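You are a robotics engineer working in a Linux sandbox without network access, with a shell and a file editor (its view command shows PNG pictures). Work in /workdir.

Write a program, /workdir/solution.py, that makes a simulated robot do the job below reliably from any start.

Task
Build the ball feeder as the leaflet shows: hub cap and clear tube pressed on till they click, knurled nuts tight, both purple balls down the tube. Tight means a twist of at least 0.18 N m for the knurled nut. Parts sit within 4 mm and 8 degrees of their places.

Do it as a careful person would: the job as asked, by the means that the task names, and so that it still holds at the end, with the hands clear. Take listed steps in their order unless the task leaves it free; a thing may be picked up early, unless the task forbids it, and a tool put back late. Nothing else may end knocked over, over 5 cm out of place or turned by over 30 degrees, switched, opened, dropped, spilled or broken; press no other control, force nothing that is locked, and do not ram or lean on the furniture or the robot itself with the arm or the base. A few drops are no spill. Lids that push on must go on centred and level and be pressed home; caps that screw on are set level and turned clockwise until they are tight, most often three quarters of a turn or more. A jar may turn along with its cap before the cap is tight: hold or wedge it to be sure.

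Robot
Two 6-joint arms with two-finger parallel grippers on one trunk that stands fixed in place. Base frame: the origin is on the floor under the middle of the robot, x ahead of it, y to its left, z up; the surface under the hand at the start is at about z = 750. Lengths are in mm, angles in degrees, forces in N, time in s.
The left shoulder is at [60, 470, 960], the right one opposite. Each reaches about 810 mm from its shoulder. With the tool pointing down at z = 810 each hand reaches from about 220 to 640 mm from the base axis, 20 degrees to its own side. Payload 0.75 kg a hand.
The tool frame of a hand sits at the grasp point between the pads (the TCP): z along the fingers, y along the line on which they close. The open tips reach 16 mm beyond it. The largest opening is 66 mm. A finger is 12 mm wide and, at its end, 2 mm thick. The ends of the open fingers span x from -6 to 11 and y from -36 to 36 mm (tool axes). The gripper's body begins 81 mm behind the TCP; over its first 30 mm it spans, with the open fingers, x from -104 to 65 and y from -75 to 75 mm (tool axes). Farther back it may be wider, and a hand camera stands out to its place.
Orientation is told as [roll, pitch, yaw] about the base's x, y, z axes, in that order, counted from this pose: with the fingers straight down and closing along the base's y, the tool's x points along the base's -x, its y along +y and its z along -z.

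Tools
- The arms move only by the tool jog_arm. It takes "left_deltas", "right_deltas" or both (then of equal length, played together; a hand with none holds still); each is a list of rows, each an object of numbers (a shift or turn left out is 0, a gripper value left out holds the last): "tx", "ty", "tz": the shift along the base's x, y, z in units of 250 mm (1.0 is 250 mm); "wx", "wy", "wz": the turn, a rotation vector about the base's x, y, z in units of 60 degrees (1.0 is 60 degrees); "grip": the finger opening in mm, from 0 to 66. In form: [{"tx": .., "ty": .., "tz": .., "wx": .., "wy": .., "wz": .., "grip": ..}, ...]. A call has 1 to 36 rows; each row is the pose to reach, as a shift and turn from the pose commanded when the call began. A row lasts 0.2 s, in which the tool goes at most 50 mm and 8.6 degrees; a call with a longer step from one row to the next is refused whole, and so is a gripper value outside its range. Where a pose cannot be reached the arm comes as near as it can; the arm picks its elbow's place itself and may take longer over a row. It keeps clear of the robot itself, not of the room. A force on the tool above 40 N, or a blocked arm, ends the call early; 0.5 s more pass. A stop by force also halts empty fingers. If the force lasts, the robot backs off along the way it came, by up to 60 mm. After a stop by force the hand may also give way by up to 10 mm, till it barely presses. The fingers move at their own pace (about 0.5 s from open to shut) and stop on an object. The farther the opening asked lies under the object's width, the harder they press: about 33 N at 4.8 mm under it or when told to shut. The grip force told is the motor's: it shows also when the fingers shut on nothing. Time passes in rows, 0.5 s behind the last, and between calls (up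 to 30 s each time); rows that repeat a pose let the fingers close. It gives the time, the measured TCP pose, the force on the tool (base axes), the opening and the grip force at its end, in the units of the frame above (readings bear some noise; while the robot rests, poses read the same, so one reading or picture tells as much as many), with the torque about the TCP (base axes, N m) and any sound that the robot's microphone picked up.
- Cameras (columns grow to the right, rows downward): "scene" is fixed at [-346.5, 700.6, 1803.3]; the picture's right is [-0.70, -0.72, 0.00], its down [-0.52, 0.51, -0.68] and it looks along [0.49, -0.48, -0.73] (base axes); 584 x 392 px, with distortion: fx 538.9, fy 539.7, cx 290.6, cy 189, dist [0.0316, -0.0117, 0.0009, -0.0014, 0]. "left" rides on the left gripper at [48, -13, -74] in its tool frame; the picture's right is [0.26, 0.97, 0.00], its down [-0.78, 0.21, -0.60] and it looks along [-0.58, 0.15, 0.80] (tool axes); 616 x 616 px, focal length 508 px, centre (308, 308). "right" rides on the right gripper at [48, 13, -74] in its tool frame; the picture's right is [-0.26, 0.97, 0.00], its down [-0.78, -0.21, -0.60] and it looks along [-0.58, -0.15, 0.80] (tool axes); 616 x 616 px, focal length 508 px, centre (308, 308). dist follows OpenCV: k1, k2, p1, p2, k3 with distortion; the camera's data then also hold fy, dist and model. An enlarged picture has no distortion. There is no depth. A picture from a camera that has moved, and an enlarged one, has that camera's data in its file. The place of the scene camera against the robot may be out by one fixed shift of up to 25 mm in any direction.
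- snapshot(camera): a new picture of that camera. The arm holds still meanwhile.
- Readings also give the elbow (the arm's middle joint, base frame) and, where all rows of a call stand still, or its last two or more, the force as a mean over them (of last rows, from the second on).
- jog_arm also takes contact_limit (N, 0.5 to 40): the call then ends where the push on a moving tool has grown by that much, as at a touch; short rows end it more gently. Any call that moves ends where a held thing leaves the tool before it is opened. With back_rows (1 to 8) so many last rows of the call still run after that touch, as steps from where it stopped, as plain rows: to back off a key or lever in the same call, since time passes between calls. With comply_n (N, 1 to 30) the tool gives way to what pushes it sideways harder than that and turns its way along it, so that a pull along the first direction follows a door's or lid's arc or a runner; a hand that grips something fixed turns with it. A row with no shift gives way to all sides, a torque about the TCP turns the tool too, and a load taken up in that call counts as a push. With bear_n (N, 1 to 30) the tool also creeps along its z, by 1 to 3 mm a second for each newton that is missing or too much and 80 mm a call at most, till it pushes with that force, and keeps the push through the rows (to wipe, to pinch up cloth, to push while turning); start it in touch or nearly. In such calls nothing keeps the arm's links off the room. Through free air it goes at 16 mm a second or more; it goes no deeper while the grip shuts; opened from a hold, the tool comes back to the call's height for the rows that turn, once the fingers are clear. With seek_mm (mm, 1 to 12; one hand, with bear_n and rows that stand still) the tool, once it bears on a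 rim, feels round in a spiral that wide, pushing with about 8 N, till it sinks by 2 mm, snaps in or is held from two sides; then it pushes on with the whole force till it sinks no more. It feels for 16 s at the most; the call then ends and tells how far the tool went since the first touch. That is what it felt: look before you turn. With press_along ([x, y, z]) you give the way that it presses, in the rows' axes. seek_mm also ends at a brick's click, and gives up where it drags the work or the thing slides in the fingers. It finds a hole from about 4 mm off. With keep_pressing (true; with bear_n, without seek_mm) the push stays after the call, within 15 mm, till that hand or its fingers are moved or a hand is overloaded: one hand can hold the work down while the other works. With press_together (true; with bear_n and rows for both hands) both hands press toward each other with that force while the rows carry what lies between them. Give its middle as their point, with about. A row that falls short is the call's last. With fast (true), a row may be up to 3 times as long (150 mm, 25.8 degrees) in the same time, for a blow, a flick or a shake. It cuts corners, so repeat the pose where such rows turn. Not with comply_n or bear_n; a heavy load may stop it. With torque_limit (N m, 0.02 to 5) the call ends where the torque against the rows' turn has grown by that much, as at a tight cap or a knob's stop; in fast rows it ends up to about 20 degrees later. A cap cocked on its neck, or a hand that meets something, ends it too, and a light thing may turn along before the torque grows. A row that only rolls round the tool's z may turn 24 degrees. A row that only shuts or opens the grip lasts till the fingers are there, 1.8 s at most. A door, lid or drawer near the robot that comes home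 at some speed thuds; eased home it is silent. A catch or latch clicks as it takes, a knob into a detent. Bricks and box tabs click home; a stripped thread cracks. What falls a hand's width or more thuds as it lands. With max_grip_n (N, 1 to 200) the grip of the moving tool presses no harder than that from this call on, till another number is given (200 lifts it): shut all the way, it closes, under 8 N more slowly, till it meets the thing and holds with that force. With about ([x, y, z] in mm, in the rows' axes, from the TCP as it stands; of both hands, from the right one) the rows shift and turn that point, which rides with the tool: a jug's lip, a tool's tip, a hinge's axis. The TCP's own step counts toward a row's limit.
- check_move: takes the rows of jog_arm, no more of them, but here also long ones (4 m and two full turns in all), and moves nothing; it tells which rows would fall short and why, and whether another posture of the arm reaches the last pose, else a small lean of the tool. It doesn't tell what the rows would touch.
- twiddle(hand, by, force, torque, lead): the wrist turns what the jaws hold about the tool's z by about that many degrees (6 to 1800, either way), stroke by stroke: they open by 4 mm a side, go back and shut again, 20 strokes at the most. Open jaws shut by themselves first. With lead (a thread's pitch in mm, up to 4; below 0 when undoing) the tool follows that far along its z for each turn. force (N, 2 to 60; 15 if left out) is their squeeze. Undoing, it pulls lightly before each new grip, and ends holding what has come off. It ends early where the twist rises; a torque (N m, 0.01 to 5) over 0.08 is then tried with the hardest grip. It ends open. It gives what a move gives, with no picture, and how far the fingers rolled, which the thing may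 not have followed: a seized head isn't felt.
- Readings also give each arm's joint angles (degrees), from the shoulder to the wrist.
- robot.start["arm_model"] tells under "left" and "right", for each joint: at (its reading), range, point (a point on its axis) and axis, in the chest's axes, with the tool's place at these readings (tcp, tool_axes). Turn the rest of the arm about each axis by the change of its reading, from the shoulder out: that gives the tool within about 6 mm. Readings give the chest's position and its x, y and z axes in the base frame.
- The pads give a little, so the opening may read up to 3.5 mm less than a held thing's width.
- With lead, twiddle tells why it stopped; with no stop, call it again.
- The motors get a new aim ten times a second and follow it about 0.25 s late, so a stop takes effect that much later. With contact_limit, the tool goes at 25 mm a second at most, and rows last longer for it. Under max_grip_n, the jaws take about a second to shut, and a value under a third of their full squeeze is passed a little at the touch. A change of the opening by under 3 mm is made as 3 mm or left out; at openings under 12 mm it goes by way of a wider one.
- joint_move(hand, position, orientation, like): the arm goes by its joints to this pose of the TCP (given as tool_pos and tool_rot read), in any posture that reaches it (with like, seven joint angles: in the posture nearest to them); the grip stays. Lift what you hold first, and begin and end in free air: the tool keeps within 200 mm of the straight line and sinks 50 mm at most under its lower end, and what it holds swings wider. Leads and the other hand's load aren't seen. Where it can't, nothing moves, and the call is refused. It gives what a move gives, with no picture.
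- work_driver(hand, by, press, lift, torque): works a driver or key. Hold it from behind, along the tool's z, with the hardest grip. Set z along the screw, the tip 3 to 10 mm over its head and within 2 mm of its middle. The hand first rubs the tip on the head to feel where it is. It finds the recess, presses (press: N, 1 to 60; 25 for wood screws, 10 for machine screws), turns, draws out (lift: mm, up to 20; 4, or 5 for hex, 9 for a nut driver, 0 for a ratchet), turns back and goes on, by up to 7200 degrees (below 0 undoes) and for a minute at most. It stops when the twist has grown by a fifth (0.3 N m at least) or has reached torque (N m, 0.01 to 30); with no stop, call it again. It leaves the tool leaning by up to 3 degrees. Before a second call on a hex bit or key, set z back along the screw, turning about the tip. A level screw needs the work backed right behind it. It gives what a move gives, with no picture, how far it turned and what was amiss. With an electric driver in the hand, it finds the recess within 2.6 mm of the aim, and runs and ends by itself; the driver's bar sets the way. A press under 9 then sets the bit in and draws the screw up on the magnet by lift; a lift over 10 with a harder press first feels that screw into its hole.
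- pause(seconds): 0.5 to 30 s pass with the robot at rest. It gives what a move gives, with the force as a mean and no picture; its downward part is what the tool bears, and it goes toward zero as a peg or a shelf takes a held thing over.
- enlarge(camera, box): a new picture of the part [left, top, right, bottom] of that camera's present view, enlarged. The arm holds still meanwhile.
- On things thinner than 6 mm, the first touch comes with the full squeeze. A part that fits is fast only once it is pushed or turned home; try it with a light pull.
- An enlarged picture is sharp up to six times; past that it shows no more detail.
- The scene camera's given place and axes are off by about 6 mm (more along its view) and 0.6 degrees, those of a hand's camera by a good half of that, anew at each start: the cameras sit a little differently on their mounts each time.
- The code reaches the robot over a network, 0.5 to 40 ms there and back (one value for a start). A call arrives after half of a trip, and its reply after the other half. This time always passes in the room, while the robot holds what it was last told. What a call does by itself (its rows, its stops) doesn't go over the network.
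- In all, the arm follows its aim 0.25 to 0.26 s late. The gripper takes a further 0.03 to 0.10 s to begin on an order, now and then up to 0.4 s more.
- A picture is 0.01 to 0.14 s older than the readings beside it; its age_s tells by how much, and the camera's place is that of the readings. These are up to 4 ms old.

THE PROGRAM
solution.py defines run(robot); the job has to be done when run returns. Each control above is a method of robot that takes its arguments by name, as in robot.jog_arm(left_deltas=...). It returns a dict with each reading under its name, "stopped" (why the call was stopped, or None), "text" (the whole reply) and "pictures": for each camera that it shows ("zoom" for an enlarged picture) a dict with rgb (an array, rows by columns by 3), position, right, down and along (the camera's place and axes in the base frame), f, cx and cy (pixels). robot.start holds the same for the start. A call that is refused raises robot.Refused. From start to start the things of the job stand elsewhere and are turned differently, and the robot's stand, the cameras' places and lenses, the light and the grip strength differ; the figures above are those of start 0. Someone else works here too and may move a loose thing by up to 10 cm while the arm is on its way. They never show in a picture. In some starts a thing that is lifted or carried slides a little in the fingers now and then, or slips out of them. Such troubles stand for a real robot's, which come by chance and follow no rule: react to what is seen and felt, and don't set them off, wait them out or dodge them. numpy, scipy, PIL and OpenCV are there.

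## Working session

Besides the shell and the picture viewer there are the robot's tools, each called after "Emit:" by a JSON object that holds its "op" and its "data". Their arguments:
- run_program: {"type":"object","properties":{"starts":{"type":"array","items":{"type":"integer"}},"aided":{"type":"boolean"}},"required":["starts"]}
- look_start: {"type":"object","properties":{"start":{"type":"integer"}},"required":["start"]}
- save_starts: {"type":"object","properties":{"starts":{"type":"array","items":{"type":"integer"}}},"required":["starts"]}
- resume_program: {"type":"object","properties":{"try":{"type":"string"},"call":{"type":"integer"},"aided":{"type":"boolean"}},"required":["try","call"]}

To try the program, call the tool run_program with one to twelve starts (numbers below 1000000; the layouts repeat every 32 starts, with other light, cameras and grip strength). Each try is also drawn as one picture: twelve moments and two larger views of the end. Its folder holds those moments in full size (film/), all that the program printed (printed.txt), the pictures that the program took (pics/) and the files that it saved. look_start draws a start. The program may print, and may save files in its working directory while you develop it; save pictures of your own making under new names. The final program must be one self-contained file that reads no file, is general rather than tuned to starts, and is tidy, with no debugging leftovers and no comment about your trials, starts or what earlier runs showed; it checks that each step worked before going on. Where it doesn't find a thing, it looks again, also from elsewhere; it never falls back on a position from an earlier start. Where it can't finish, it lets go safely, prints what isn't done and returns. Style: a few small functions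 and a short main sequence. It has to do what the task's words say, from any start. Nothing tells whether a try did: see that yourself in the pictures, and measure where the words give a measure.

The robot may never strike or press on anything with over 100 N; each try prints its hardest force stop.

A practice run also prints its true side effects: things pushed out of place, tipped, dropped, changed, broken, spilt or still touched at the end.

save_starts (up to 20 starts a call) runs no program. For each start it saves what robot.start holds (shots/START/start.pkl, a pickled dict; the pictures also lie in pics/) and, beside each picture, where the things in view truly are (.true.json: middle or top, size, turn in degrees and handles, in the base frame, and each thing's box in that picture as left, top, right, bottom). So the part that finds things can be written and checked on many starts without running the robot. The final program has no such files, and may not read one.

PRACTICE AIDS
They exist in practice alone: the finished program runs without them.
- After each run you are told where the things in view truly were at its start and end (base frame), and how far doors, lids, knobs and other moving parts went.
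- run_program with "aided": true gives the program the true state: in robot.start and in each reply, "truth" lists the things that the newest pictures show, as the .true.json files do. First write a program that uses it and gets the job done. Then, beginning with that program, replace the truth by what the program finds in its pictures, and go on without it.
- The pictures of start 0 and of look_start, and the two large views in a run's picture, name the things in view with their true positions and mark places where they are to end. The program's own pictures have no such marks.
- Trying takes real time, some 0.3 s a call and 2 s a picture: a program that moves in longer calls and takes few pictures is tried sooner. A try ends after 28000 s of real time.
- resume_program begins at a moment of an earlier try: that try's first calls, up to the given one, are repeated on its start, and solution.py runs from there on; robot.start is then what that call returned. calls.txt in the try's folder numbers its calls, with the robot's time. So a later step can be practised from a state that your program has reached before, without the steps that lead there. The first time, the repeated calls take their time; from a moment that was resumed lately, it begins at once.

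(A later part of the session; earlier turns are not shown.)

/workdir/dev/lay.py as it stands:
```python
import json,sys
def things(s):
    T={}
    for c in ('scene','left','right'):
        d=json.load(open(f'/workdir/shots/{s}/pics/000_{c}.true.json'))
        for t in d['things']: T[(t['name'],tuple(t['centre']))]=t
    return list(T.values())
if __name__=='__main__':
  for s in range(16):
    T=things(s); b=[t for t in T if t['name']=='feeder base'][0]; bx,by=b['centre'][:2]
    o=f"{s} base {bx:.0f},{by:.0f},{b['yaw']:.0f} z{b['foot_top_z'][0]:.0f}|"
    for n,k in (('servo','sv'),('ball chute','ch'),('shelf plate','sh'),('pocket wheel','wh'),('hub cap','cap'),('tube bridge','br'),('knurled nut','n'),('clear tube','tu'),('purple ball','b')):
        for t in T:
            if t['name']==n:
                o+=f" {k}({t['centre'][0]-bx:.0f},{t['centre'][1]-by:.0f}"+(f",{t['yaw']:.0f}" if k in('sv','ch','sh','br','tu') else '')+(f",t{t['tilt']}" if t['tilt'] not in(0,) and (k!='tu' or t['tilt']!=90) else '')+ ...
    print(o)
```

```bash
cd /workdir; cat runs/016_start0/log.txt | cut -c1-230 | head -150
```

```text
 288    0.0 stroke 0.29 left tilt 0 yaws 90 -180 sweep 270 [ -44.   34.   78.   -1.   67. -135.  -44.   34.   78.   -1.   67.  135.]
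 290  449.8    look [-0.14  0.07  0.5  -0.02 -0.06  0.01]
 290  449.8    nut 0.72 [32.48 62.07 89.77] pad off [ 2.71 -2.23 32.61]
 292  452.3    look [-0.04  0.23  0.05 -0.01 -0.    0.04]
 292  452.3    nut 0.67 [32.56 61.88 90.13] pad off [0.65 0.21 0.78]
 293  453.3    gripped 24.4 [-2.   0.5  4.3] [-0.08 -0.06 -0.02] moved [-0.06  0.13 -0.26]
 294  461.5    turned [ 0.14 -0.31 -1.54] [ 0.9 -0.9 -4.5] [0.   0.04 0.02]
 297  465.7    look [-0.03  0.02  0.3   0.03  0.03 -0.02]
 297  465.7    nut 0.72 [33.13 61.84 89.54] pad off [-0.72 -2.21  1.08]
 298  468.0    again [0.13 1.14 1.93]
 299  468.9    gripped 24.2 [-1.1  0.8  6.4] [0.01 0.01 0.01] moved [ 0.02 -0.16 -0.38]
 300  476.7    turned [ 0.23 -0.04 -1.85] [ 0.7 -1.6 -5.9] [0.06 0.   0.05]
 303  480.9    look [ 0.2   0.09  0.09 -0.02 -0.01  0.02]
 303  480.9    nut 0.71 [33.1  61.88 88.95] pad off [ 0.06 -0.57  0.91]
 304  482.0    gripped 24.3 [ 3.1 -3.5 -0.2] [-0.03 -0.03 -0.02] moved [-0.1   0.44 -0.12]
 305  491.8    turned [-0.66  1.25 -1.05] [ 0.2 -1.1 -7.6] [ 0.11 -0.07  0.04]
 308  496.1    look [ 0.04 -0.03  0.03 -0.01 -0.02  0.02]
 308  496.1    nut 0.72 [32.68 63.08 88.24] pad off [-0.39  0.83 -0.56]
 309  497.1    gripped 24.3 [ 2.9 -2.6 -0.2] [-0.02 -0.13 -0.02] moved [0.04 0.02 0.17]
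 310  506.1    turned [-0.08  0.82 -0.83] [ 1.1 -1.5 -6.4] [ 0.1  -0.12  0.04]
 313  510.5    look [ 0.11 -0.22  0.02 -0.02 -0.01 -0.15]
 313  510.5    nut 0.70 [32.61 64.06 87.52] pad off [-0.81 -0.32  0.86]
 314  511.6    gripped 24.3 [ 0.6 -1.8 -0.4] [-0.03 -0.05  0.02] moved [-0.62  0.54  0.27]
 315  519.8    turned [-1.5   1.   -1.24] [ 0.5 -0.7 -7.3] [ 0.07 -0.06  0.02]
 318  524.2    look [ 0.11  0.13  0.1  -0.03 -0.03 -0.09]
 318  524.2    nut 0.71 [31.65 64.86 86.65] pad off [-0.48 -0.45  0.2 ]
 319  525.8    gripped 24.3 [ 0.8 -1.5 -0.3] [-0.04 -0.23  0.03] moved [-0.3   0.73  0.2 ]
 320  534.0    turned [-2.22  1.9  -0.9 ] [-0.1  0.2 -6.1] [0.15 0.08 0.01]
 323  538.2    look [ 0.16 -0.13 -0.19 -0.03 -0.01  0.03]
 323  538.2    nut 0.70 [30.45 66.7  86.26] pad off [-1.7   0.76  0.41]
 324  539.3    gripped 24.3 [ 2.9 -2.8 -1.4] [-0.06 -0.09  0.  ] moved [ 0.09  0.06 -0.04]
 325  547.5    turned [-0.24  0.05 -1.15] [-0.4  0.2 -8.4] [ 0.17 -0.04  0.01]
 328  551.8    look [ 0.05 -0.2  -0.15  0.01  0.03 -0.04]
 328  551.8    nut 0.68 [30.66 66.86 85.4 ] pad off [ 0.6  -1.08  0.5 ]
 329  552.8    gripped 24.3 [ 4.5 -4.2 -0.5] [-0.02 -0.12  0.04] moved [-0.74  0.13  0.13]
 330  561.4    turned [-0.75  0.4  -1.19] [ 1.4 -2.6 -7.4] [0.14 0.03 0.03]
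 333  565.7    look [ 0.24 -0.25 -0.07  0.03  0.05 -0.05]
 333  565.7    nut 0.73 [30.17 67.26 84.71] pad off [ 0.32 -1.05  0.34]
 334  566.8    gripped 24.3 [ 1.2 -1.4 -0.6] [-0.05 -0.22  0.04] moved [-0.64  0.52  0.26]
 335  568.6     jog_arm {'torque_limit': 0.2} | stopped in row 5 (left hand): the torque grew by the amount asked; the commanded pose is now the measured one
 335  568.6    STOP the left arm was stopped: stopped in row 5 (left hand): the torque grew by the amount asked; the commanded pose is now the measured one [ 0.6 -0.7  4.9] [ 0.02  0.05 -0.26]
 336  568.6    truth [('tube b', [422.0, 65.0, 830.0], -87.0, 0), ('purple', [252.0, 109.0, 766.0], -154.0, 0), ('purple', [226.0, 319.0, 766.0], -16.0, 0), ('knurle', [419.0, 128.0, 848.0], -163.0, 0), ('knurle', [371.0, -153.0, 
 336  568.6 ===== curve
 338  571.0    curve 0 yaw [-0.08 -0.05  0.22] lag [-0.03  0.05 -0.09  0.08  0.09  1.64] [-2.6  3.   0.1] [-0.09 -0.12 -0.02] tz 0.02
 340  573.2    curve 1 yaw [-0.    0.01 -0.3 ] lag [-0.05  0.09 -0.16  0.15  0.14  2.79] [-2.2  2.8  1.8] [ 0.06 -0.05  0.1 ] tz -0.10
 342  575.5    curve 2 yaw [ 0.08  0.21 -1.2 ] lag [-0.09 -0.06  0.1   0.25 -0.17  3.03] [-4.5  3.1  0.2] [-0.05 -0.16  0.19] tz -0.19
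 344  577.7    curve 3 yaw [-0.07 -0.05 -1.5 ] lag [-0.1  -0.01  0.02  0.27 -0.07  3.01] [-3.8  3.7  1.1] [-0.05 -0.14  0.21] tz -0.21
 346  580.0    curve 4 yaw [-0.11  0.09 -1.4 ] lag [-0.17 -0.04  0.05  0.42 -0.07  2.99] [-3.7  3.4  2.9] [ 0.02 -0.06  0.24] tz -0.24
 348  582.2    curve 5 yaw [-0.07 -0.05 -1.3 ] lag [-0.19  0.02 -0.05  0.45  0.06  3.16] [-3.6  3.2  3.6] [ 0.07 -0.06  0.24] tz -0.24
 350  584.5    curve 6 yaw [-0.02  0.04 -1.3 ] lag [-0.22  0.02 -0.03  0.5   0.    3.32] [-4.   3.4  2.8] [ 0.01 -0.05  0.22] tz -0.22
 352  586.8    curve 7 yaw [-0.17  0.03 -1.7 ] lag [-0.27  0.07 -0.1   0.64  0.11  3.02] [-3.2  2.   1.8] [ 0.08 -0.06  0.26] tz -0.26
 354  589.0    curve 8 yaw [-0.02  0.03 -1.2 ] lag [-0.29  0.05 -0.06  0.69  0.07  3.28] [-3.9  2.6  5.6] [ 0.04 -0.01  0.27] tz -0.27
 356  591.2    curve 9 yaw [-0.17  0.03 -1.6 ] lag [-0.35  0.09 -0.14  0.84  0.17  3.07] [-4.2  2.4  2.6] [ 0.05 -0.06  0.3 ] tz -0.30
 358  593.5    curve 10 yaw [ 0.14 -0.1  -1.3 ] lag [-0.29  0.06 -0.11  0.68  0.14  3.4 ] [-3.9  2.9  2.7] [-0.2  -0.09  0.32] tz -0.31
 360  595.8    curve 11 yaw [ 0.11  0.19 -1.6 ] lag [-0.3  -0.14  0.2   0.73 -0.21  3.27] [-2.8  3.7  4.2] [ 0.07 -0.07  0.32] tz -0.32
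 362  598.0    curve 12 yaw [-0.1   0.11 -1.6 ] lag [-0.36 -0.16  0.24  0.87 -0.27  3.06] [-2.7  3.5  5.9] [ 0.03 -0.06  0.28] tz -0.28
 364  600.3    curve 13 yaw [-0.09 -0.03 -1.5 ] lag [-0.39 -0.14  0.21  0.92 -0.19  3.02] [-3.7  2.3  3.5] [ 0.02 -0.07  0.28] tz -0.28
 365  600.3    truth [('tube b', [422.0, 65.0, 830.0], -88.0, 0), ('purple', [252.0, 109.0, 766.0], -154.0, 1), ('purple', [226.0, 319.0, 766.0], -16.0, 1), ('knurle', [420.0, 127.0, 848.0], -176.0, 0), ('knurle', [371.0, -153.0, 
 370  606.9    look [ 0.91 -1.03  0.52  0.15  0.14  0.08]
 372  609.8    look [ 0.28  0.25 -0.29 -0.03  0.07  0.02]
 372  609.8    base [-0.98  4.59  0.   -0.02  0.01  1.09] met 0.38
 372  609.8    review 0.51 [ 0.3   0.57  0.68  0.2  -0.52 -0.07]
 373  609.8    truth [('tube b', [422.0, 65.0, 830.0], -88.0, 0), ('purple', [252.0, 109.0, 766.0], -154.0, 1), ('purple', [226.0, 319.0, 766.0], -16.0, 1), ('knurle', [420.0, 127.0, 848.0], -176.0, 0), ('knurle', [371.0, -153.0, 
 373  609.8 ===== nut
 376  615.7    look [ 0.21 -0.76  0.48  0.19  0.01  0.1 ]
 378  618.8    look [ 0.12 -0.14  0.13 -0.01 -0.02  0.03]
 378  618.8 search nut 0.80 [ -18.4 -212.3   -0.5] 4 |
 378  618.8 plan nut cost 1.1 [('right', 0, 'tilts', [6, 10], array([ 29., -57.,  90.]))]
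 380  621.7    look [ 0.55  0.22  0.3  -0.06  0.25 -0.01]
 380  621.7    track 0.83 [ 0.44  0.06 -0.03  0.03 -0.12 -0.01]
 382  623.4    look [ 0.22  0.12  0.54 -0.07  0.13 -0.01]
 382  623.4    track 0.84 [ 0.11  0.08 -0.22  0.03 -0.22 -0.66]
 384  626.4    line_up 0.70 [ 0.69  0.07 -0.57] [ 0.23  0.24 -0.07]
 385  627.5    closed 24.8 33.0 moved [ 0.48 -0.11  0.65 -0.    0.1  -0.  ]
 386  629.8 ===== insert
 388  635.7    look [ 0.47 -0.88 -0.35  0.13  0.15 -0.04]
 388  635.7    hold 0.77 [ 0.    0.01 -0.66  0.01  0.43 -0.  ] gap 24.8
 390  637.5    look [ 0.31 -0.67 -0.06  0.15  0.05 -0.05]
 390  637.5    hold 0.77 [-0.03  0.05 -0.69  0.    0.48 -0.  ] gap 24.8
 391  639.6    line_up 1.50 [-0.56 -1.39 -3.87] [-0.32  0.22  0.08]
 392  640.3    line_up 2.18 [-0.94 -1.97 -2.9 ] [-0.58  0.36 -0.03]
 393  641.0    line_up 1.39 [ 0.7  -1.2  -1.21] [-0.21 -0.16 -0.02]
 394  641.8    line_up 1.29 [ 1.17 -0.53 -0.29] [ 0.04 -0.28 -0.1 ]
 395  642.5    line_up 0.63 [0.62 0.11 3.84] [ 0.1  -0.15 -0.13]
 396  643.2    line_up 0.65 [0.62 0.21 4.14] [ 0.1  -0.15 -0.12]
 397  644.0    line_up 0.67 [0.08 0.66 3.87] [ 0.17 -0.03  0.1 ]
 398  644.7    line_up 0.66 [-0.02  0.66  3.87] [ 0.17 -0.03  0.1 ]
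 399  645.5    lower [ 0.44 -0.1   5.32] led 0.0 [-2.1 -4.  -0.5]
 400  647.0    lower [ 0.98 -0.27  2.97] led 5.0 [ 0.5  2.1 10.6]
 400  647.0    feel [0 0] [-1.17  0.23 -2.01] [ 0.5  2.1 10.6]
 401  647.8    feel [0 0] [-1.14  0.2  -2.01] [ 2.4  3.6 11. ]
 402  648.5    feel [0 0] [-1.14  0.11 -2.01] [1.6 2.5 9. ]
 403  649.2    feel [0 0] [-1.08  0.12 -1.9 ] [ 3.6  5.5 10.5]
 404  649.9    feel [-0.4  0.4] [-1.46  0.57 -2.  ] [4.5 6.4 9.4]
 405  650.6    feel [-0.4  0.4] [-1.36  0.58 -2.  ] [3.5 5.  9.3]
 406  651.6    feel [ 0.1 -0.8] [-0.44  0.11 -1.69] [2.9 2.  9.2]
 407  652.3    feel [ 0.1 -0.8] [-0.2   0.1  -1.69] [1.8 0.1 7. ]
 408  653.0    feel [0.6 0.8] [ 0.45  1.73 -1.7 ] [2.2 0.7 8.5]
 409  653.8    feel [0.6 0.8] [ 1.13  2.06 -1.9 ] [-0.9 -2.2  5.4]
 410  654.5    feel [-1.1 -0.2] [-0.68  0.49 -1.88] [-4.5 -7.8  6.5]
 411  655.2    feel [-1.1 -0.2] [-0.68  0.4  -1.88] [-2.9 -7.1  6. ]
 412  655.9    feel [ 1.  -0.7] [ 1.44 -0.26 -1.88] [-4.6 -8.   7.7]
 413  656.6    feel [ 1.  -0.7] [ 1.44 -0.4  -1.89] [-3.3 -5.7  7. ]
 414  657.4    feel [-0.4  1.3] [-0.04  1.33 -1.88] [-4.6 -9.3  7.5]
 415  658.1    feel [-0.4  1.3] [-0.25  0.83 -1.88] [-4.4 -8.   7.5]
 416  658.8    feel [-0.7 -1.3] [-0.81 -2.16 -1.98] [-3.7 -7.8  6.6]
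 417  659.5    feel [-0.7 -1.3] [-0.81 -2.3  -1.89] [ 0.9  0.  10.9]
 418  660.3    feel [1.5 0.5] [ 1.27 -0.54 -1.9 ] [ 2.7  3.1 10.8]
 419  661.0    feel [1.5 0.5] [ 1.33 -0.62 -1.99] [ 0.  -1.6  6.7]
 420  661.7    feel [-1.5  0.6] [-1.65 -0.52 -1.99] [0.6 0.9 7.4]
 421  662.5    feel [-1.5  0.6] [-1.55 -0.52 -1.89] [ 3.2  5.1 10.5]
 422  663.2    feel [ 0.7 -1.6] [ 1.14 -2.3  -1.71] [5.5 7.5 9.9]
 423  663.9    feel [ 0.7 -1.6] [ 1.95 -1.25 -1.89] [5.2 7.4 8.5]
 424  664.7    feel [0.5 1.7] [ 2.53  2.38 -1.72] [1.6 2.6 7.5]
 425  665.5    feel [0.5 1.7] [4.15 4.49 3.24] [-5.2 -5.7  1.5]
 425  665.5    lower [-3.7  -2.57  3.25] led -0.2 [-5.2 -5.7  1.5]
 426  666.6    lower [-3.08 -1.77  2.95] led 4.7 [-2.5 -3.3 10. ]
 426  666.6    left 3.0
 426  666.6 ===== inserted
 431  676.0    look [ 0.08 -0.26  0.34 -0.02  0.02 -0.  ]
 433  678.8    look [-0.47 -0.87 -0.63  0.09 -0.15  0.09]
 433  678.8    base [-2.38  4.92  0.   -0.02  0.01  0.25] met 0.36
 433  678.8    review 0.00 [-0.35  0.05 -0.22  0.    0.47  0.05]
 434  678.8    truth [('tube b', [422.0, 65.0, 830.0], -88.0, 0), ('purple', [252.0, 109.0, 766.0], -154.0, 1), ('purple', [226.0, 319.0, 766.0], -16.0, 1), ('knurle', [420.0, 128.0, 848.0], -176.0, 0), ('knurle', [389.0, -4.0, 78
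 434  678.8 ===== tighten
 434  678.8 stroke 0.93 left tilt 10 yaws 0 -110 sweep 110 [-55.  50.  48.   8.  75. -58. -50.  51.  47.  -9.  76.  61.]
 437  687.9    look [ 0.06 -0.61 -0.63  0.02 -0.02  0.05]
 437  687.9    nut 0.00 [ 29.83 -56.9   89.86] pad off [-3.21 -0.69 28.27]
 437  687.9 Traceback (most recent call last):
  File "solution.py", line 1573, in run
    try: _run(_Spy(robot))
         ~~~~^^^^^^^^^^^^^
  File "solution.py", line 1619, in _run
    if part.name == 'nut': say('=====', 'tighten'); _finish(bench, part, 2)
                                                    ~~~~~~~^^^^^^^^^^^^^^^^
  File "solution.py", line 1602, in _finish
    arm, middle = tighten(bench, part)
                  ~~~~~~~^^^^^^^^^^^^^
  File "solution.py", line 1488, in tighten
    watch_nut(bench, arm, part)
    ~~~~~~~~~^^^^^^^^^^^^^^^^^^
  File "solution.py", line 1465, in watch_nut
    raise Trouble("the nut is out of sight")
<run_path>.Trouble: the nut is out of sight

 437  687.9 cpu 9.06401329
```

```bash
cd /workdir; grep -v "   look" runs/014_start0/log.txt | cut -c1-170 | head -260
```

```text
  34   46.3    base [ 0.14  0.18  0.01 -0.01  0.01  0.03] met 0.81
  34   46.3 search wheel 0.84 [ -3.9 311.2  -0. ] 0 |
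  34   46.3 search servo 0.30 [-142.5  183.4   -0.4] 1 | 0.18 [  20.4 -354.1   12.5] 89 | 0.09 [  51.3 -425.8   -2.6] 1 |
  34   46.3 search chute 0.77 [-144.   -58.9    0.3] 0 |
  34   46.3 search shelf 0.90 [  35.  -220.     8.1] 0 | 0.12 [  50.9 -192.9   -7.2] 0 |
  34   46.3 search bridge 0.59 [ -53.  -345.9   -1.9] 1 |
  34   46.3 search cap 0.92 [ -31.6 -108.1   -0.2] 2 | 0.47 [-119.4  -56.4    3.6] 4 |
  34   46.3 search nut 0.86 [-131.5 -140.3    0.4] 3 | 0.84 [ -18.5 -212.5    0. ] 2 | 0.16 [ -33.3 -437.7  -17.2] 1 |
  34   46.3 search ball 0.92 [-163.8  258.7    1.1] 2 | 0.92 [-137.7   49.2    0. ] 2 |
  34   46.3 search tube 0.81 [-42.7 137.1  12.3] 91 | 0.39 [ 105.5 -381.3    0.2] 89 | 0.39 [-202.2 -378.8    7. ] 91 |
  56   92.4 search servo 0.60 [-142.5  183.1    0. ] 0 |
  56   92.4 ===== servo
  61  103.9 search servo 0.55 [-142.5  183.1   -0.1] 0 | 0.30 [  67.2 -373.1   -6.9] 0 |
  61  103.9 plan servo cost 0.0 [('left', 1, 'tilts', [0, 0], array([ 0., 10., 18.]))]
  63  108.2    track 0.52 [ 0.29  0.12 -0.1   0.1  -0.19  0.68]
  65  109.9    track 0.54 [ 0.35 -0.22 -0.41 -0.14 -0.45 -0.24]
  67  112.7    line_up 1.03 [ 0.47  0.92 -2.13] [ 0.13 -0.01 -0.11]
  68  113.4    line_up 0.99 [ 0.38  0.91 -0.35] [ 0.04 -0.06 -0.11]
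  69  114.6    closed 19.0 33.2 moved [ 0.18  0.08  0.1   0.02 -0.01  0.5 ]
  72  121.7    hold 0.44 [-0.04  0.   -0.7  -0.07  0.45  0.02] gap 19.0
  74  123.1    hold 0.32 [-0.02 -0.02 -0.76 -0.08  0.43  0.02] gap 19.0
  75  124.6    line_up 0.60 [-0.18  0.53 -2.49] [0.22 0.06 0.21]
  76  125.3    line_up 0.38 [ 0.13  0.3  -0.78] [0.32 0.06 0.21]
  76  125.3    lower [-0.16 -0.08  8.26] led 0.0 [ 3.5 -3.1 -1.7]
  77  127.0    lower [-1.28  0.31  0.56] led 1.3 [-1.1  0.3  0.1]
  77  127.0    lower [-1.28  0.31 22.56] led 1.3 [-1.1  0.3  0.1]
  78  128.7    lower [-0.44 -0.14  4.07] led 2.5 [ 0.4 -0.6  1.4]
  79  130.1    lower [-0.46  0.24 -0.36] led 4.6 [ 1.  -0.1  9.1]
  79  130.1    left -0.4
  86  142.0    base [ 0.15  0.01  0.01 -0.01  0.01 -0.01] met 0.85
  86  142.0    review 0.18 [-0.32  0.03 -0.24  0.2   0.14 -0.1 ]
  86  142.0 ===== chute
  90  147.0 search chute 0.76 [-143.8  -58.7   -0.1] 1 |
  90  147.0 plan chute cost 1.2 [('left', 3, 'tilts', [5, 5], array([-22., -37.,  18.]))]
  92  149.4    track 0.71 [-0.16 -0.25 -0.02 -0.44  0.01  0.14]
  94  151.3    track 0.72 [ 0.18  0.15 -0.37  0.02 -0.1   0.01]
  96  154.2    line_up 0.38 [-0.17 -0.34 -0.48] [ 0.04 -0.09 -0.05]
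  97  155.9    closed 25.9 33.2 moved [ 0.29  0.14  1.32 -0.11 -0.1   0.1 ]
 100  164.8    hold 0.58 [-0.22  0.05 -0.79  0.07 -0.18 -0.09] gap 25.9
 102  166.6    hold 0.61 [-0.23  0.23 -0.51  0.1  -0.78 -0.13] gap 25.9
 103  167.8    line_up 1.89 [ 1.86  0.08 -0.87] [ 0.11 -0.24  0.14]
 104  168.6    line_up 1.89 [ 1.86  0.08 -1.07] [ 0.11 -0.24  0.14]
 105  169.4    line_up 1.19 [-0.82  0.82 -2.82] [0.2  0.37 0.15]
 106  170.1    line_up 1.88 [-1.26  1.35 -2.53] [ 0.49  0.48 -0.21]
 107  170.8    line_up 0.68 [ 0.61 -0.14 -2.26] [0.   0.06 0.23]
 108  171.6    line_up 1.00 [ 0.85 -0.46 -2.24] [ 0.   -0.03 -0.17]
 109  172.3    line_up 0.64 [ 0.6  -0.01 -2.36] [ 0.1   0.07 -0.16]
 110  173.0    line_up 2.07 [-0.41  2.   -3.94] [0.4  0.15 0.47]
 111  173.7    lower [ 0.67 -1.19 10.52] led 0.0 [-2.5  3.9  0. ]
 112  175.7    lower [-0.54 -0.61 -1.41] led -2.9 [-3.1  3.4  8.1]
 112  175.7    lower [-0.54 -0.61 -0.91] led -2.9 [-3.1  3.4  8.1]
 112  175.7    left -0.9
 119  188.3    base [ 0.02  0.05  0.   -0.02  0.01  0.02] met 0.76
 119  188.3    review 0.64 [ 0.18 -0.   -0.43  1.12  0.12  0.33]
 119  188.3 ===== shelf
 124  197.3 search shelf 0.92 [  35.1 -220.     8.1] 1 | 0.15 [  52.  -171.6   -8.3] 1 |
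 124  197.3 plan shelf cost 4.1 [('right', 4, 'tilts', [10, 10], array([32.,  0., 51.]))]
 126  203.2    track 0.74 [ 0.15  0.07 -0.15  0.4  -0.06 -0.21]
 128  204.9    track 0.85 [ 0.03 -0.11 -0.06  0.21 -0.01 -0.07]
 130  207.8    line_up 0.47 [ 0.22 -0.42 -0.75] [-0.24 -0.06  0.25]
 131  209.5    closed 38.9 32.9 moved [ 1.22  0.54  0.6   0.05  0.21 -0.4 ]
 134  214.2    hold 0.64 [ 0.37 -0.07  0.41  0.03  0.5  -0.02] gap 38.9
 136  215.9    hold 0.65 [ 0.39 -0.07  0.41  0.03  0.5  -0.02] gap 38.9
 137  217.3    line_up 0.51 [-0.29 -0.33 -2.99] [ 0.14 -0.02  0.08]
 138  218.1    line_up 0.81 [0.29 0.68 3.21] [ 0.34 -0.12  0.11]
 139  218.9    line_up 1.03 [0.52 0.67 5.  ] [ 0.35 -0.23  0.21]
 140  219.6    line_up 0.18 [ 0.14 -0.1   6.  ] [ 0.04 -0.   -0.01]
 140  219.6    lower [-0.12  0.11  1.54] led 0.0 [ 6.4  6.9 -0.7]
 141  220.9    lower [ 0.02  0.42 -0.72] led 1.8 [ 0.5 -1.  -1.4]
 141  220.9    lower [ 0.02  0.42 43.78] led 1.8 [ 0.5 -1.  -1.4]
 142  222.8    lower [ 0.24  0.34 29.87] led 7.1 [1.3 0.8 0.8]
 143  224.4    lower [ 0.33  0.07 16.96] led 8.1 [0.4 0.3 1.1]
 143  224.4    left 17.0
 150  237.6    base [ 0.1   0.1   0.01 -0.02  0.01  0.01] met 0.58
 150  237.6    review 0.87 [-0.54 -0.34  0.02  0.01  0.37 -0.15]
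 150  237.6 ===== wheel
 155  246.5 search wheel 0.79 [ -3.9 311.1   0.3] 0 |
 155  246.5 plan wheel cost 0.0 [('left', 5, 'tilts', [0, 0], array([-0.,  0., 57.]))]
 157  249.6    track 0.73 [0.01 0.1  0.09 0.01 0.19 0.22]
 159  251.2    track 0.77 [ 0.05 -0.13 -0.24 -0.08  0.04 -0.01]
 161  254.2    line_up 0.61 [ 0.52  0.32 -1.74] [0.22 0.24 0.05]
 162  255.3    closed 18.8 32.6 moved [0.4  0.68 0.59 0.11 0.11 0.1 ]
 165  260.7    hold 0.70 [-0.22  0.02  0.02 -0.08  0.07 -0.03] gap 18.8
 167  262.2    hold 0.69 [-0.22  0.03  0.03 -0.07  0.08 -0.  ] gap 18.8
 168  263.4    line_up 1.65 [ 0.79 -1.43 -2.43] [-0.33 -0.28 -0.05]
 169  264.1    line_up 1.70 [-1.24  1.13 -2.81] [ 0.33  0.21 -0.04]
 170  264.8    line_up 0.95 [-0.44  0.83 -1.93] [ 0.19  0.2  -0.04]
 171  265.6    line_up 1.00 [-0.34  0.93 -1.63] [ 0.19  0.2  -0.04]
 172  266.3    line_up 0.52 [ 0.31  0.28 -1.46] [-0.01  0.11  0.16]
 173  267.0    line_up 0.54 [ 0.37  0.23 -1.48] [-0.08  0.03  0.16]
 174  267.7    line_up 1.54 [ 1.32  0.19 -1.48] [ 0.01 -0.18  0.26]
 175  268.5    line_up 0.73 [ 0.46  0.54 -1.55] [ 0.06  0.05 -0.04]
 176  269.2    lower [-0.21 -0.6   8.24] led 0.0 [ 1.8 -1.4 -0.3]
 177  270.7    lower [ 0.37 -0.82 -1.24] led -0.5 [0.  0.6 1.3]
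 177  270.7    lower [ 0.37 -0.82 32.26] led -0.5 [0.  0.6 1.3]
 178  272.6    lower [ 0.89 -0.06 11.36] led 0.1 [ 0.3 -0.3  1.1]
 179  274.0    lower [0.55 0.62 1.97] led -0.4 [ 0.1 -0.9  0.5]
 180  275.1    lower [ 0.94  0.71 -0.05] led 2.1 [ 0.7 -0.9  8.2]
 180  275.1    left -0.1
 187  284.1    base [ 0.15 -0.01  0.01 -0.02  0.01  0.06] met 0.62
 187  284.1    review 0.81 [ 0.96  0.87  0.51  0.07 -0.23 -0.11]
 187  284.1 ===== cap
 192  293.4 search cap 0.93 [ -32.  -107.9    0.3] 0 |
 192  293.4 plan cap cost 1.6 [('left', 0, 'tilts', [5, 5], array([-0., -0., 87.]))]
 195  304.6    track 0.89 [ 0.15 -0.07  0.05  0.23 -0.04 -0.3 ]
 197  306.2    track 0.92 [0.02 0.1  0.02 0.24 0.05 0.79]
 199  309.2    line_up 1.16 [ 0.98  0.62 -2.83] [0.45 0.1  0.06]
 200  309.9    line_up 1.85 [ 1.49 -1.09  2.61] [-0.47 -0.43 -0.12]
 201  310.6    line_up 0.46 [-0.34 -0.31  2.73] [-0.12 -0.19 -0.19]
 202  311.8    closed 17.1 33.4 moved [-0.07  0.22  0.09 -0.   -0.1  -0.  ]
 205  321.4    hold 0.86 [-0.34  0.03 -0.1  -0.01 -0.33 -0.  ] gap 17.1
 207  323.2    hold 0.85 [-0.35  0.04 -0.11 -0.01 -0.37 -0.  ] gap 17.1
 208  325.0    line_up 0.41 [-0.14  0.39 -4.84] [0.58 0.39 0.19]
 209  325.7    line_up 1.76 [ 1.13 -1.35 -0.04] [-0.44  0.06  0.19]
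 210  326.4    line_up 0.75 [ 0.75  0.04 -0.12] [-0.16  0.03  0.17]
 211  327.2    line_up 0.64 [ 0.53  0.37 -0.01] [-0.08  0.1   0.16]
 212  327.9    line_up 1.49 [ 1.18  0.91 -0.02] [ 0.05 -0.06  0.16]
 213  328.6    line_up 0.03 [-0.01  0.03 -0.01] [ 0.05 -0.06 -0.04]
 213  328.6    lower [ 0.03 -0.02  7.51] led 0.0 [-1.7  1.3 -0.9]
 214  329.9    lower [ 0.89 -0.84  3.06] led 4.5 [0.4 0.3 2.4]
 215  331.1    lower [ 0.87 -0.85 -1.73] led 4.2 [ 0.1 -0.1  1.2]
 215  331.1    lower [ 0.87 -0.85  1.77] led 4.2 [ 0.1 -0.1  1.2]
 216  332.2    lower [ 1.65 -1.37  1.53] led 8.2 [-0.2  0.3  7.4]
 216  332.2    left 1.5
 217  333.3    push 8 [  4.9    0.57 105.84] [-0.2  1.1  9.9]
 218  334.6     jog_arm {} | heard: snap
 218  334.6    push 14 [  4.7    1.97 104.68] [-1.   2.7 10.1]
 225  344.8    base [ 0.25 -0.06  0.01 -0.02  0.01  0.03] met 0.89
 225  344.8    review 0.85 [ 0.57 -0.07  0.28  0.3  -0.74 -0.2 ]
 225  344.8 ===== bridge
 230  353.2 search bridge 0.63 [ -50.6 -346.6   -4.2] 2 |
 230  353.2 plan bridge cost 4.5 [('right', 4, 'tilts', [16, 15], array([32., -0., 56.]))]
 232  356.7    track 0.72 [ 0.19 -0.88 -0.29  0.21  0.63  1.03]
 234  358.4    track 0.78 [ 0.01  0.2  -0.15  0.09  0.22 -0.09]
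 236  361.3    line_up 1.14 [-0.2   1.12 -1.07] [ 0.08  0.29 -0.06]
 237  362.5    closed 32.8 32.7 moved [ 0.4   0.25  0.51 -0.03  0.11  0.09]
 240  368.6    hold 0.64 [-0.09 -0.06 -0.74 -0.05  0.42  0.21] gap 32.8
 242  370.2    hold 0.66 [-0.08 -0.07 -0.82 -0.07  0.41  0.22] gap 32.8
 243  371.4    line_up 1.43 [-0.53 -1.26 -1.45] [-0.27 -0.15 -0.11]
 244  372.1    line_up 0.33 [-0.13 -0.26 -1.71] [-0.27 -0.05 -0.06]
 244  372.1    lower [0.22 0.09 8.98] led 0.0 [6.5 7.1 0.5]
 245  373.9    lower [-0.71 -0.95  0.51] led 0.5 [-3.3 -3.5 -1.9]
 245  373.9    lower [-0.71 -0.95 40.01] led 0.5 [-3.3 -3.5 -1.9]
 246  375.8    lower [-0.41 -0.55 25.07] led 6.1 [ 1.1 -0.2  1.2]
 247  377.3    lower [-0.76 -0.52 11.67] led 7.6 [0.  0.6 1.6]
 248  378.4    lower [-0.66 -0.7  10.28] led 7.6 [-0.4  0.9  0.8]
 249  379.6    lower [-0.77 -0.49  7.56] led 6.3 [-1.7 -1.7  1. ]
 250  380.7    lower [-0.74 -0.67  4.97] led 6.4 [-1.7  0.8  0.9]
 251  381.8    left 3.1
 258  395.1    base [ 0.09  0.07  0.   -0.02  0.01  0.02] met 0.62
 258  395.1    review 0.73 [ 0.13  0.15  0.26  0.09 -0.1  -0.09]
 258  395.1 ===== nut
 262  400.3 search nut 0.85 [-131.4 -140.2    0.1] 4 |
 262  400.3 plan nut cost 0.6 [('left', 0, 'tilts', [1, 5], array([32., 62., 90.]))]
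 265  408.1    track 0.82 [-0.03 -0.25  0.06  0.01  0.06 -0.18]
 267  409.8    track 0.88 [-0.11 -0.    0.11  0.05  0.11 -0.1 ]
 269  413.0    line_up 1.17 [-0.25  1.14 -2.05] [ 0.35  0.24 -0.01]
 270  413.7    line_up 1.05 [ 0.87 -0.59  1.7 ] [-0.26  0.08 -0.09]
 271  414.8    closed 24.5 33.0 moved [ 0.07 -0.07 -0.    0.1  -0.1  -0.  ]
 274  423.6    hold 0.73 [ 0.16 -0.01  0.39 -0.01  0.64 -0.  ] gap 24.5
 276  425.7    hold 0.77 [ 0.12 -0.05  0.58 -0.    0.67  0.  ] gap 24.5
 277  426.9    line_up 1.42 [ 0.88  1.12 -2.14] [ 0.04 -0.12  0.01]
 278  427.6    line_up 0.14 [-0.13 -0.06 -1.82] [ 0.09 -0.03 -0.09]
 278  427.6    lower [0.15 0.09 9.33] led 0.0 [ 4.  -4.7 -1.2]
 279  429.3    lower [1.04 0.98 3.7 ] led 3.4 [ 0.6 -0.7  3.1]
 280  430.7    lower [ 0.33 -0.73 -1.42] led 3.9 [0.5 0.5 0.7]
 280  430.7    lower [ 0.33 -0.73  4.08] led 3.9 [0.5 0.5 0.7]
 281  431.8    lower [ 0.12 -0.24 -0.52] led 4.4 [-1.1  0.9  8.4]
 281  431.8    left -0.5
 288  442.8    base [ 0.24 -0.44  0.   -0.02  0.01 -0.11] met 0.82
 288  442.8    review 0.77 [ 0.47  0.11 -1.25 -0.74 -1.05 -0.11]
 288  442.8 ===== tighten
 288  442.8 stroke left 240 tilt 0.0
 292  455.1    line_up 1.77 [-1.77 -0.03 -5.16] [ 0.22  0.4  -0.18]
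 293  455.8    line_up 0.92 [ 0.64 -0.66 -0.97] [ 0.1   0.33 -0.17]
 294  456.7    gripped 24.8 [-1.1  1.4  2.1] [-0.04  0.01  0.  ]
 295  463.7    turned [-0.96 -0.07 10.51] [ 1.8 -2.8  0.2] [0.14 0.07 0.02] -0.02
 298  465.7    nut 0.70 [31.81 63.03 90.9 ]
 299  473.0    line_up 2.05 [1.99 0.52 6.8 ] [-0.74 -2.58  0.27]
 300  473.7    line_up 1.16 [-0.32 -1.11  6.37] [-0.08 -0.78 -0.24]
 301  474.4    line_up 0.18 [0.14 0.12 6.39] [-0.28 -0.3  -0.15]
 302  475.3    gripped 24.6 [ 2.  -3.  -0.4] [0.09 0.07 0.  ]
 303  482.5    turned [0.82 2.51 4.  ] [ 4.3 -4.1 -4.5] [-0.13  0.08  0.04] -0.03
 306  484.5    nut 0.15 [32.88 61.68 91.41]
 307  491.8    line_up 0.79 [ 0.79 -0.05  5.72] [-0.62 -2.5  -0.33]
 308  492.7    gripped 24.3 [ 4.  -3.1  0.5] [ 0.1   0.11 -0.02]
 309  500.2    turned [3.89 4.54 5.22] [ 4.5 -4.  -6. ] [-0.14 -0.13  0.05] -0.06
 312  502.2    nut 0.10 [32.84 61.55 91.14]
 313  509.5    line_up 0.97 [-0.21 -0.94  5.72] [-0.62 -2.5  -0.23]
 314  510.4    gripped 24.2 [ 1.5 -2.2 -0.2] [-0.07 -0.11 -0.03]
 315  518.3    turned [6.61 6.54 5.49] [ 4.6 -4.2 -6.4] [-0.2  -0.07  0.02] -0.02
 318  520.4    nut 0.00 [32.9  61.49 91.46]
 319  527.6    line_up 0.14 [-0.04 -0.13  7.23] [-0.62 -2.5  -0.23]
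 320  529.0    gripped 24.2 [ 4.  -4.   0.4] [ 0.11  0.1  -0.03]
 321  536.2    turned [ 7.24 10.11  5.  ] [ 7.5 -3.5 -4.4] [-0.07  0.04  0.02] -0.02
 324  538.2    nut 0.00 [33.04 61.48 90.9 ]
 325  545.5    line_up 1.24 [-0.47 -1.15  6.86] [-0.81 -2.45 -0.33]
 326  546.2    line_up 0.95 [ 0.61 -0.73  6.32] [ 0.21 -0.85 -0.14]
 327  547.1    gripped 20.4 [ 0.8 -2.1  0.1] [-0.05  0.02 -0.01]
 328  551.3     jog_arm {'torque_limit': 0.3} | stopped in row 17 (left hand): the held thing left the tool; the commanded pose is now the measured one
 328  551.3    stop the left arm was stopped: stopped in row 17 (left hand): the held thing left the tool; the commanded pose is now the measured one
 328  551.3    turned [ 2.38  1.29 13.14] [ 0.   0.4 -0.1] [-0.02 -0.08  0.02] -0.02
 331  553.4    nut 0.00 [32.82 61.71 90.15]
 332  557.6    line_up 9.31 [5.09 7.8  1.89] [-1.   -0.76  2.03]
 333  558.3    line_up 9.35 [5.04 7.87 2.17] [-0.31 -0.1   1.43]
 334  559.0    line_up 8.64 [5.18 6.92 2.07] [-0.15 -0.25  1.04]
 336  560.7    gripped 0.0 [ 1.2 -1.1 -0.7] [-0.08 -0.07 -0.01]
 337  567.8    turned [-1.88  3.53  4.79] [ 4.6 -4.3 -1.2] [0.09 0.03 0.03] -0.03
 340  569.9    nut 0.00 [32.78 61.66 89.39]
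 341  577.1    line_up 11.97 [8.18 8.74 6.29] [-0.18 -1.92  2.28]
 342  577.8    line_up 12.04 [8.04 8.95 6.8 ] [ 0.25 -0.66  1.36]
 343  578.6    line_up 11.92 [8.29 8.57 6.72] [ 0.3  -0.46  1.16]
 345  580.6    gripped 0.0 [ 2.4 -2.9 -0.5] [-0.01  0.09 -0.01]
 346  587.7    turned [4.21 4.76 7.67] [ 4.2 -3.8 -1.2] [-0.01 -0.01  0.  ] -0.00
 349  589.8    nut 0.03 [32.71 61.83 90.01]
 350  597.0    line_up 11.05 [7.46 8.15 7.06] [-0.28 -2.3   1.88]
 351  597.8    line_up 11.03 [8.   7.6  7.29] [ 0.3  -0.87  1.07]
 352  598.5    line_up 10.40 [7.64 7.06 7.3 ] [ 0.15 -0.63  1.06]
 354  600.2    gripped 0.0 [ 0.4 -3.2 -0.7] [-0.04  0.03 -0.01]
 355  607.4    turned [4.94 6.4  9.02] [ 0.8 -0.8 -1.8] [-0.06 -0.05 -0.01] 0.01
 358  609.8    nut 0.05 [32.64 61.96 90.21]
 359  617.0    line_up 9.94 [7.01 7.04 6.84] [-0.47 -2.23  1.27]
 360  617.8    line_up 9.64 [6.8  6.84 7.37] [ 0.35 -1.11  1.27]
 361  618.5    line_up 9.52 [7.06 6.38 7.82] [ 0.16 -0.22  1.26]
 363  620.6    gripped 0.0 [ 2.3 -2.5 -1.4] [-0.02  0.07 -0.01]
 364  627.8    turned [ 3.41  4.11 10.14] [ 4.6 -4.  -0.7] [ 0.09  0.06 -0.01] 0.01
 367  629.8    nut 0.15 [32.71 61.82 90.41]
 368  637.1    line_up 9.35 [6.73 6.49 7.64] [-0.32 -2.08  1.68]
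 369  637.8    line_up 9.43 [6.61 6.73 8.03] [ 0.2  -1.25  0.67]
 370  638.5    line_up 9.06 [6.42 6.39 8.28] [ 0.08 -0.5   0.86]
 372  640.2    gripped 0.0 [ 2.2 -2.1 -1.7] [-0.08 -0.01  0.  ]
 373  647.3    turned [ 1.77  2.67 10.06] [ 4.3 -3.7 -0.6] [0.06 0.08 0.02] -0.02
 376  649.3    nut 0.14 [32.75 61.68 90.14]
 377  656.6    line_up 8.72 [5.49 6.78 7.54] [-0.54 -2.11  1.17]
 378  657.3    line_up 8.48 [6.32 5.65 8.17] [ 0.2  -0.85  0.87]
 379  658.0    line_up 8.32 [6.17 5.59 8.3 ] [ 0.38 -0.58  0.77]
 381  659.7    gripped 0.0 [ 1.5 -3.1 -0.9] [-0.07 -0.01  0.03]
 382  666.8    turned [ 1.79  1.42 10.42] [ 4.5 -4.1 -1.3] [0.03 0.05 0.04] -0.04
 385  668.9    nut 0.15 [32.75 61.75 90.48]
 391  684.6    base [ 0.45 -0.79  0.   -0.02  0.01  0.29] met 0.17
 391  684.6    review 0.00 [-0.29 -0.04  0.67  0.09 -0.85 -0.04]
 391  684.6 ===== nut
 396  693.5 search nut 0.79 [ -17.7 -212.2   -0.6] 4 |
 396  693.5 plan nut cost 1.0 [('right', 0, 'tilts', [6, 10], array([ 32., -62.,  90.]))]
 398  696.8    track 0.85 [ 0.21 -0.05  0.01 -0.   -0.08 -0.3 ]
 400  698.6    track 0.84 [ 0.11 -0.   -0.24  0.02 -0.2   0.  ]
 402  701.4    line_up 0.86 [ 0.85  0.16 -1.72] [-0.35 -0.12  0.01]
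 403  702.5    closed 24.5 32.8 moved [ 0.22 -0.14  0.21  0.01  0.09 -0.2 ]
 406  711.1    hold 0.77 [ 0.31 -0.06 -0.62  0.01  0.84  0.  ] gap 24.5
 408  713.0    hold 0.77 [ 0.28  0.01 -0.67 -0.    0.86 -0.  ] gap 24.5
 409  714.2    line_up 0.96 [ 0.88 -0.37 -2.08] [ 0.1  -0.18  0.22]
 410  715.0    line_up 1.04 [-0.78 -0.69 -2.3 ] [-0.31  0.11  0.21]
 411  715.7    line_up 1.47 [-1.43  0.32 -0.45] [-0.06  0.31  0.08]
 412  716.5    line_up 1.63 [-0.49  1.55  0.86] [ 0.05  0.25 -0.07]
 413  717.2    line_up 1.76 [-0.15  1.75  0.66] [ 0.08  0.16 -0.08]
 414  718.1    line_up 0.66 [-0.16 -0.64 -4.82] [-0.41  0.09  0.08]
 415  718.8    line_up 1.92 [-0.84 -1.73 -7.85] [-0.65  0.21  0.12]
 416  719.5    line_up 1.29 [-0.75 -1.05 -6.71] [-0.47  0.28  0.07]
 417  720.3    lower [-0.32 -0.49 11.47] led 0.0 [-3.7 -6.  -0.5]
 418  722.3    lower [-0.44 -0.46 -2.51] led -5.0 [-4.6 -7.   4.8]
```

View /workdir/start0/pics/000_scene.png

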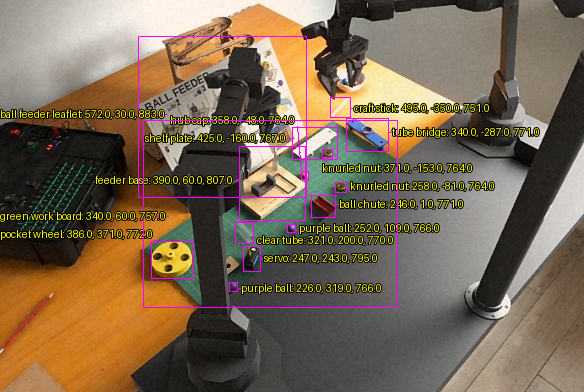

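```bash
cd /workdir; grep -l bear_n runs/*/calls.txt; for f in $(grep -l bear_n runs/*/calls.txt | head -4); do echo $f; grep -n bear_n $f | cut -c1-260 | head -6; done; ls runs/016_start0; tail -5 runs/016_start0/calls.txt | cut -c1-300; cat dev/t5.py dev/sum5.py
```

```text
calls.txt
film
film.png
log.txt
pics
printed.txt
rec.pkl
solution.py
433 678.9 s snapshot
434 679.1 s snapshot
435 684.5 s jog_arm
436 687.9 s jog_arm
437 687.9 s snapshot
exec(open('/workdir/dev/off.py').read())
import lay
NAMES={'servo':'servo','chute':'ball chute','shelf':'shelf plate','wheel':'pocket wheel','cap':'hub cap','bridge':'tube bridge','nut':'knurled nut','tube':'clear tube','ball':'purple ball'}
for s in map(int,sys.argv[1:]):
    rec,V=load(10,s,lambda k,r:k<16); TT=lay.things(s); b=[t for t in TT if t['name']=='feeder base'][0]['centre']
    others=[(BASE,np.eye(4)),(FITTINGS,np.eye(4))]; ims=[]; print('start',s)
    for kind in KINDS.values():
        t0=time.time(); F=Search(V,kind,others).finds(); n=2 if kind.name in('nut','ball') else 1; o='  %-6s %.1fs '%(kind.name,time.time()-t0)
        for q,T in F[:n]:
            if T is None: continue
            m=carry(T,kind.shape.middle); tr=[(norm(np.array(t['centre'])-(b[0],b[1],757)-m),t) for t in TT if t['name']==NAMES[kind.name]]; d,t=min(tr,key=lambda x:x[0])
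            yaw=np.degrees(np.arctan2(T[1,0],T[0,0]))
            o+=' %.2f %s lean %.0f/%.0f'%(q,(m-np.array(t['centre'])+(b[0],b[1],757)).round(1),lean(T),t['tilt'])+(' dyaw %.1f'%((yaw-t['yaw']+90)%360-90) if not kind.round else '')
            others.append((kind.shape,T)); ims.append(draw(best_views(V,kind.shape,T,[],1)[0],[(kind.shape,T)],2,(m,25+kind.shape.radius*2)))
        print(o,"|",[round(float(q),2) for q,T in F[n:n+3]])
    pickle.dump(ims,open('tmp/ims%d.pkl'%s,'wb'))
import re,collections
def good(x):
    q=re.findall(r"([01]\.\d\d) \[([^]]*)\] (\d+)/(\d+)(?: (-?\d+\.\d)(?!\d))?",x)
    return bool(q) and all(float(a)>.55 and max(abs(float(t)) for t in b.split())<2 and abs(int(c)-int(d))<7 and (not e or abs((float(e)+45)%90-45)<2) for a,b,c,d,e in q)
L=open('/workdir/tmp/o1.txt').read().split('\n')+open('/workdir/tmp/o2.txt').read().split('\n'); D=collections.defaultdict(list); s=None
for l in L:
    if l.startswith('start'): s=l.split()[1]
    elif l.startswith('  ') and len(l.split())>2: D[l.split()[0]].append(s+': '+re.sub(' +',' ',' '.join(l.split()[1:]).replace('lean ','').replace('dyaw ','')))
    elif l: print(l)
for k,v in D.items(): print(k); print("  "+"; ".join(x for x in v if not good(x)).replace(" | []",""), "| good",sum(map(good,v)))
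```

```bash
cd /workdir; grep -h -B2 -A6 "bear_n" runs/01[1-3]*/log.txt | cut -c1-330 | head -70; grep -v "   look" runs/014_start0/log.txt | tail -32 | cut -c1-250; grep -v "   look" runs/014_start6/log.txt | tail -32 | cut -c1-250
```

```text
 528  917.9    turned [ 7.44 10.22  8.  ] [-5.3  6.3 -0.2] [-0.02 -0.12  0.02] 0.01
 531  920.0    nut 0.00 [ 32.23 -63.35  89.37]
 538  937.0    base [ 0.26 -0.27  0.   -0.02  0.01 -0.2 ] met 0.21
 538  937.0    review 0.00 [ 0.48  0.08 -0.05 -0.3   0.01  0.1 ]
 538  937.0 ===== tube
 543  946.5 search tube 0.78 [-94.1 146.6  12.4] 90 |
 543  946.5 plan tube cost 3.0 [('left', 1, 'tilts', [35, 55], array([32., -0., 84.]))]
 545  952.9    track 0.73 [ 0.83  0.07 -0.04 -0.03 -0.18  0.46]
 547  954.3    track 0.81 [-0.05  0.18 -0.13 -0.1  -0.72  0.4 ]
 549  956.6    line_up 25.95 [ 25.9   -1.59 -38.55] [-0.17 -1.41  0.48]
 550  957.4    line_up 25.95 [ 25.9   -1.59 -38.55] [-0.17 -1.41  0.48]
 551  958.1    line_up 26.27 [ 26.22  -1.62 -37.83] [-0.26 -1.51  0.42]
 552  958.8    line_up 26.27 [ 26.22  -1.62 -37.83] [-0.26 -1.51  0.42]
 553  959.5    line_up 26.27 [ 26.22  -1.62 -37.83] [-0.26 -1.51  0.42]
 555  961.4    closed 0.0 19.5 moved [-0.06 -0.09  0.08 -0.06  0.    0.08]
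 557  963.8 Traceback (most recent call last):
  File "solution.py", line 1507, in run
    try: _run(_Spy(robot))
         ~~~~^^^^^^^^^^^^^
  File "solution.py", line 1471, in run
    mount(bench, part)
    ~~~~~^^^^^^^^^^^^^
  File "solution.py", line 1452, in mount
    arm = fetch(bench, part)
  File "solution.py", line 1339, in fetch
    pick(bench, arm, part, grip)
    ~~~~^^^^^^^^^^^^^^^^^^^^^^^^
  File "solution.py", line 1265, in pick
    raise Trouble("the grip missed the " + part.name)
<run_path>.Trouble: the grip missed the tube

 557  963.8 cpu 54.316803082
  34   43.4    base [ 0.31  0.17  0.02 -0.01  0.   -0.04] met 0.81
  34   43.4 search wheel 0.85 [ -1.1 223.1   0.7] 0 | 0.07 [ -99.3 -390.7   -8. ] 1 |
  34   43.4 search servo 0.49 [-107.8  322.2    0. ] 0 | 0.16 [ -35.6 -169.2   16.5] 90 | 0.10 [ -59.7 -366.4   -7.2] 88 |
  34   43.4 search chute 0.73 [-116.9   85.5    0.2] 1 |
  34   43.4 search shelf 0.86 [  35.  -219.9    8.4] 2 | 0.13 [  54.7 -190.2  -12.1] 0 |
  34   43.4 search bridge 0.75 [ -38.2 -219.8    0.6] 1 |
  34   43.4 search cap 0.86 [-179.7   40.9   -2.9] 32 | 0.38 [-119.7   60.6    3.5] 6 |
  34   43.4 search nut 0.87 [-37.  107.7   0.6] 3 | 0.70 [-174.1  -26.8    0.5] 3 | 0.15 [  44.5 -356.6   -9. ] 3 | 0.08 [  -5.2 -385.4   -9.9] 2 |
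  34   43.4 search ball 0.95 [-141.4  154.     1.5] 1 | 0.89 [ 10.7 351.5  -6.2] 1 |
  34   43.4 search tube 0.82 [-63.6 146.7  13.1] 90 | 0.40 [ 103.8 -370.8   -1.4] 89 | 0.33 [-200.3 -331.7    0. ] 88 |
  34   43.4 ===== servo
  39   70.1 search servo 0.31 [-108.1  322.5    0.4] 0 |
  39   70.1 Traceback (most recent call last):
  File "solution.py", line 1507, in run
    try: _run(_Spy(robot))
         ~~~~^^^^^^^^^^^^^
  File "solution.py", line 1471, in run
    mount(bench, part)
    ~~~~~^^^^^^^^^^^^^
  File "solution.py", line 1452, in mount
    arm = fetch(bench, part)
  File "solution.py", line 1337, in fetch
    raise Trouble("the %s was not found" % part.name)
<run_path>.Trouble: the servo was not found

  39   70.1 cpu 25.459607897999998
```

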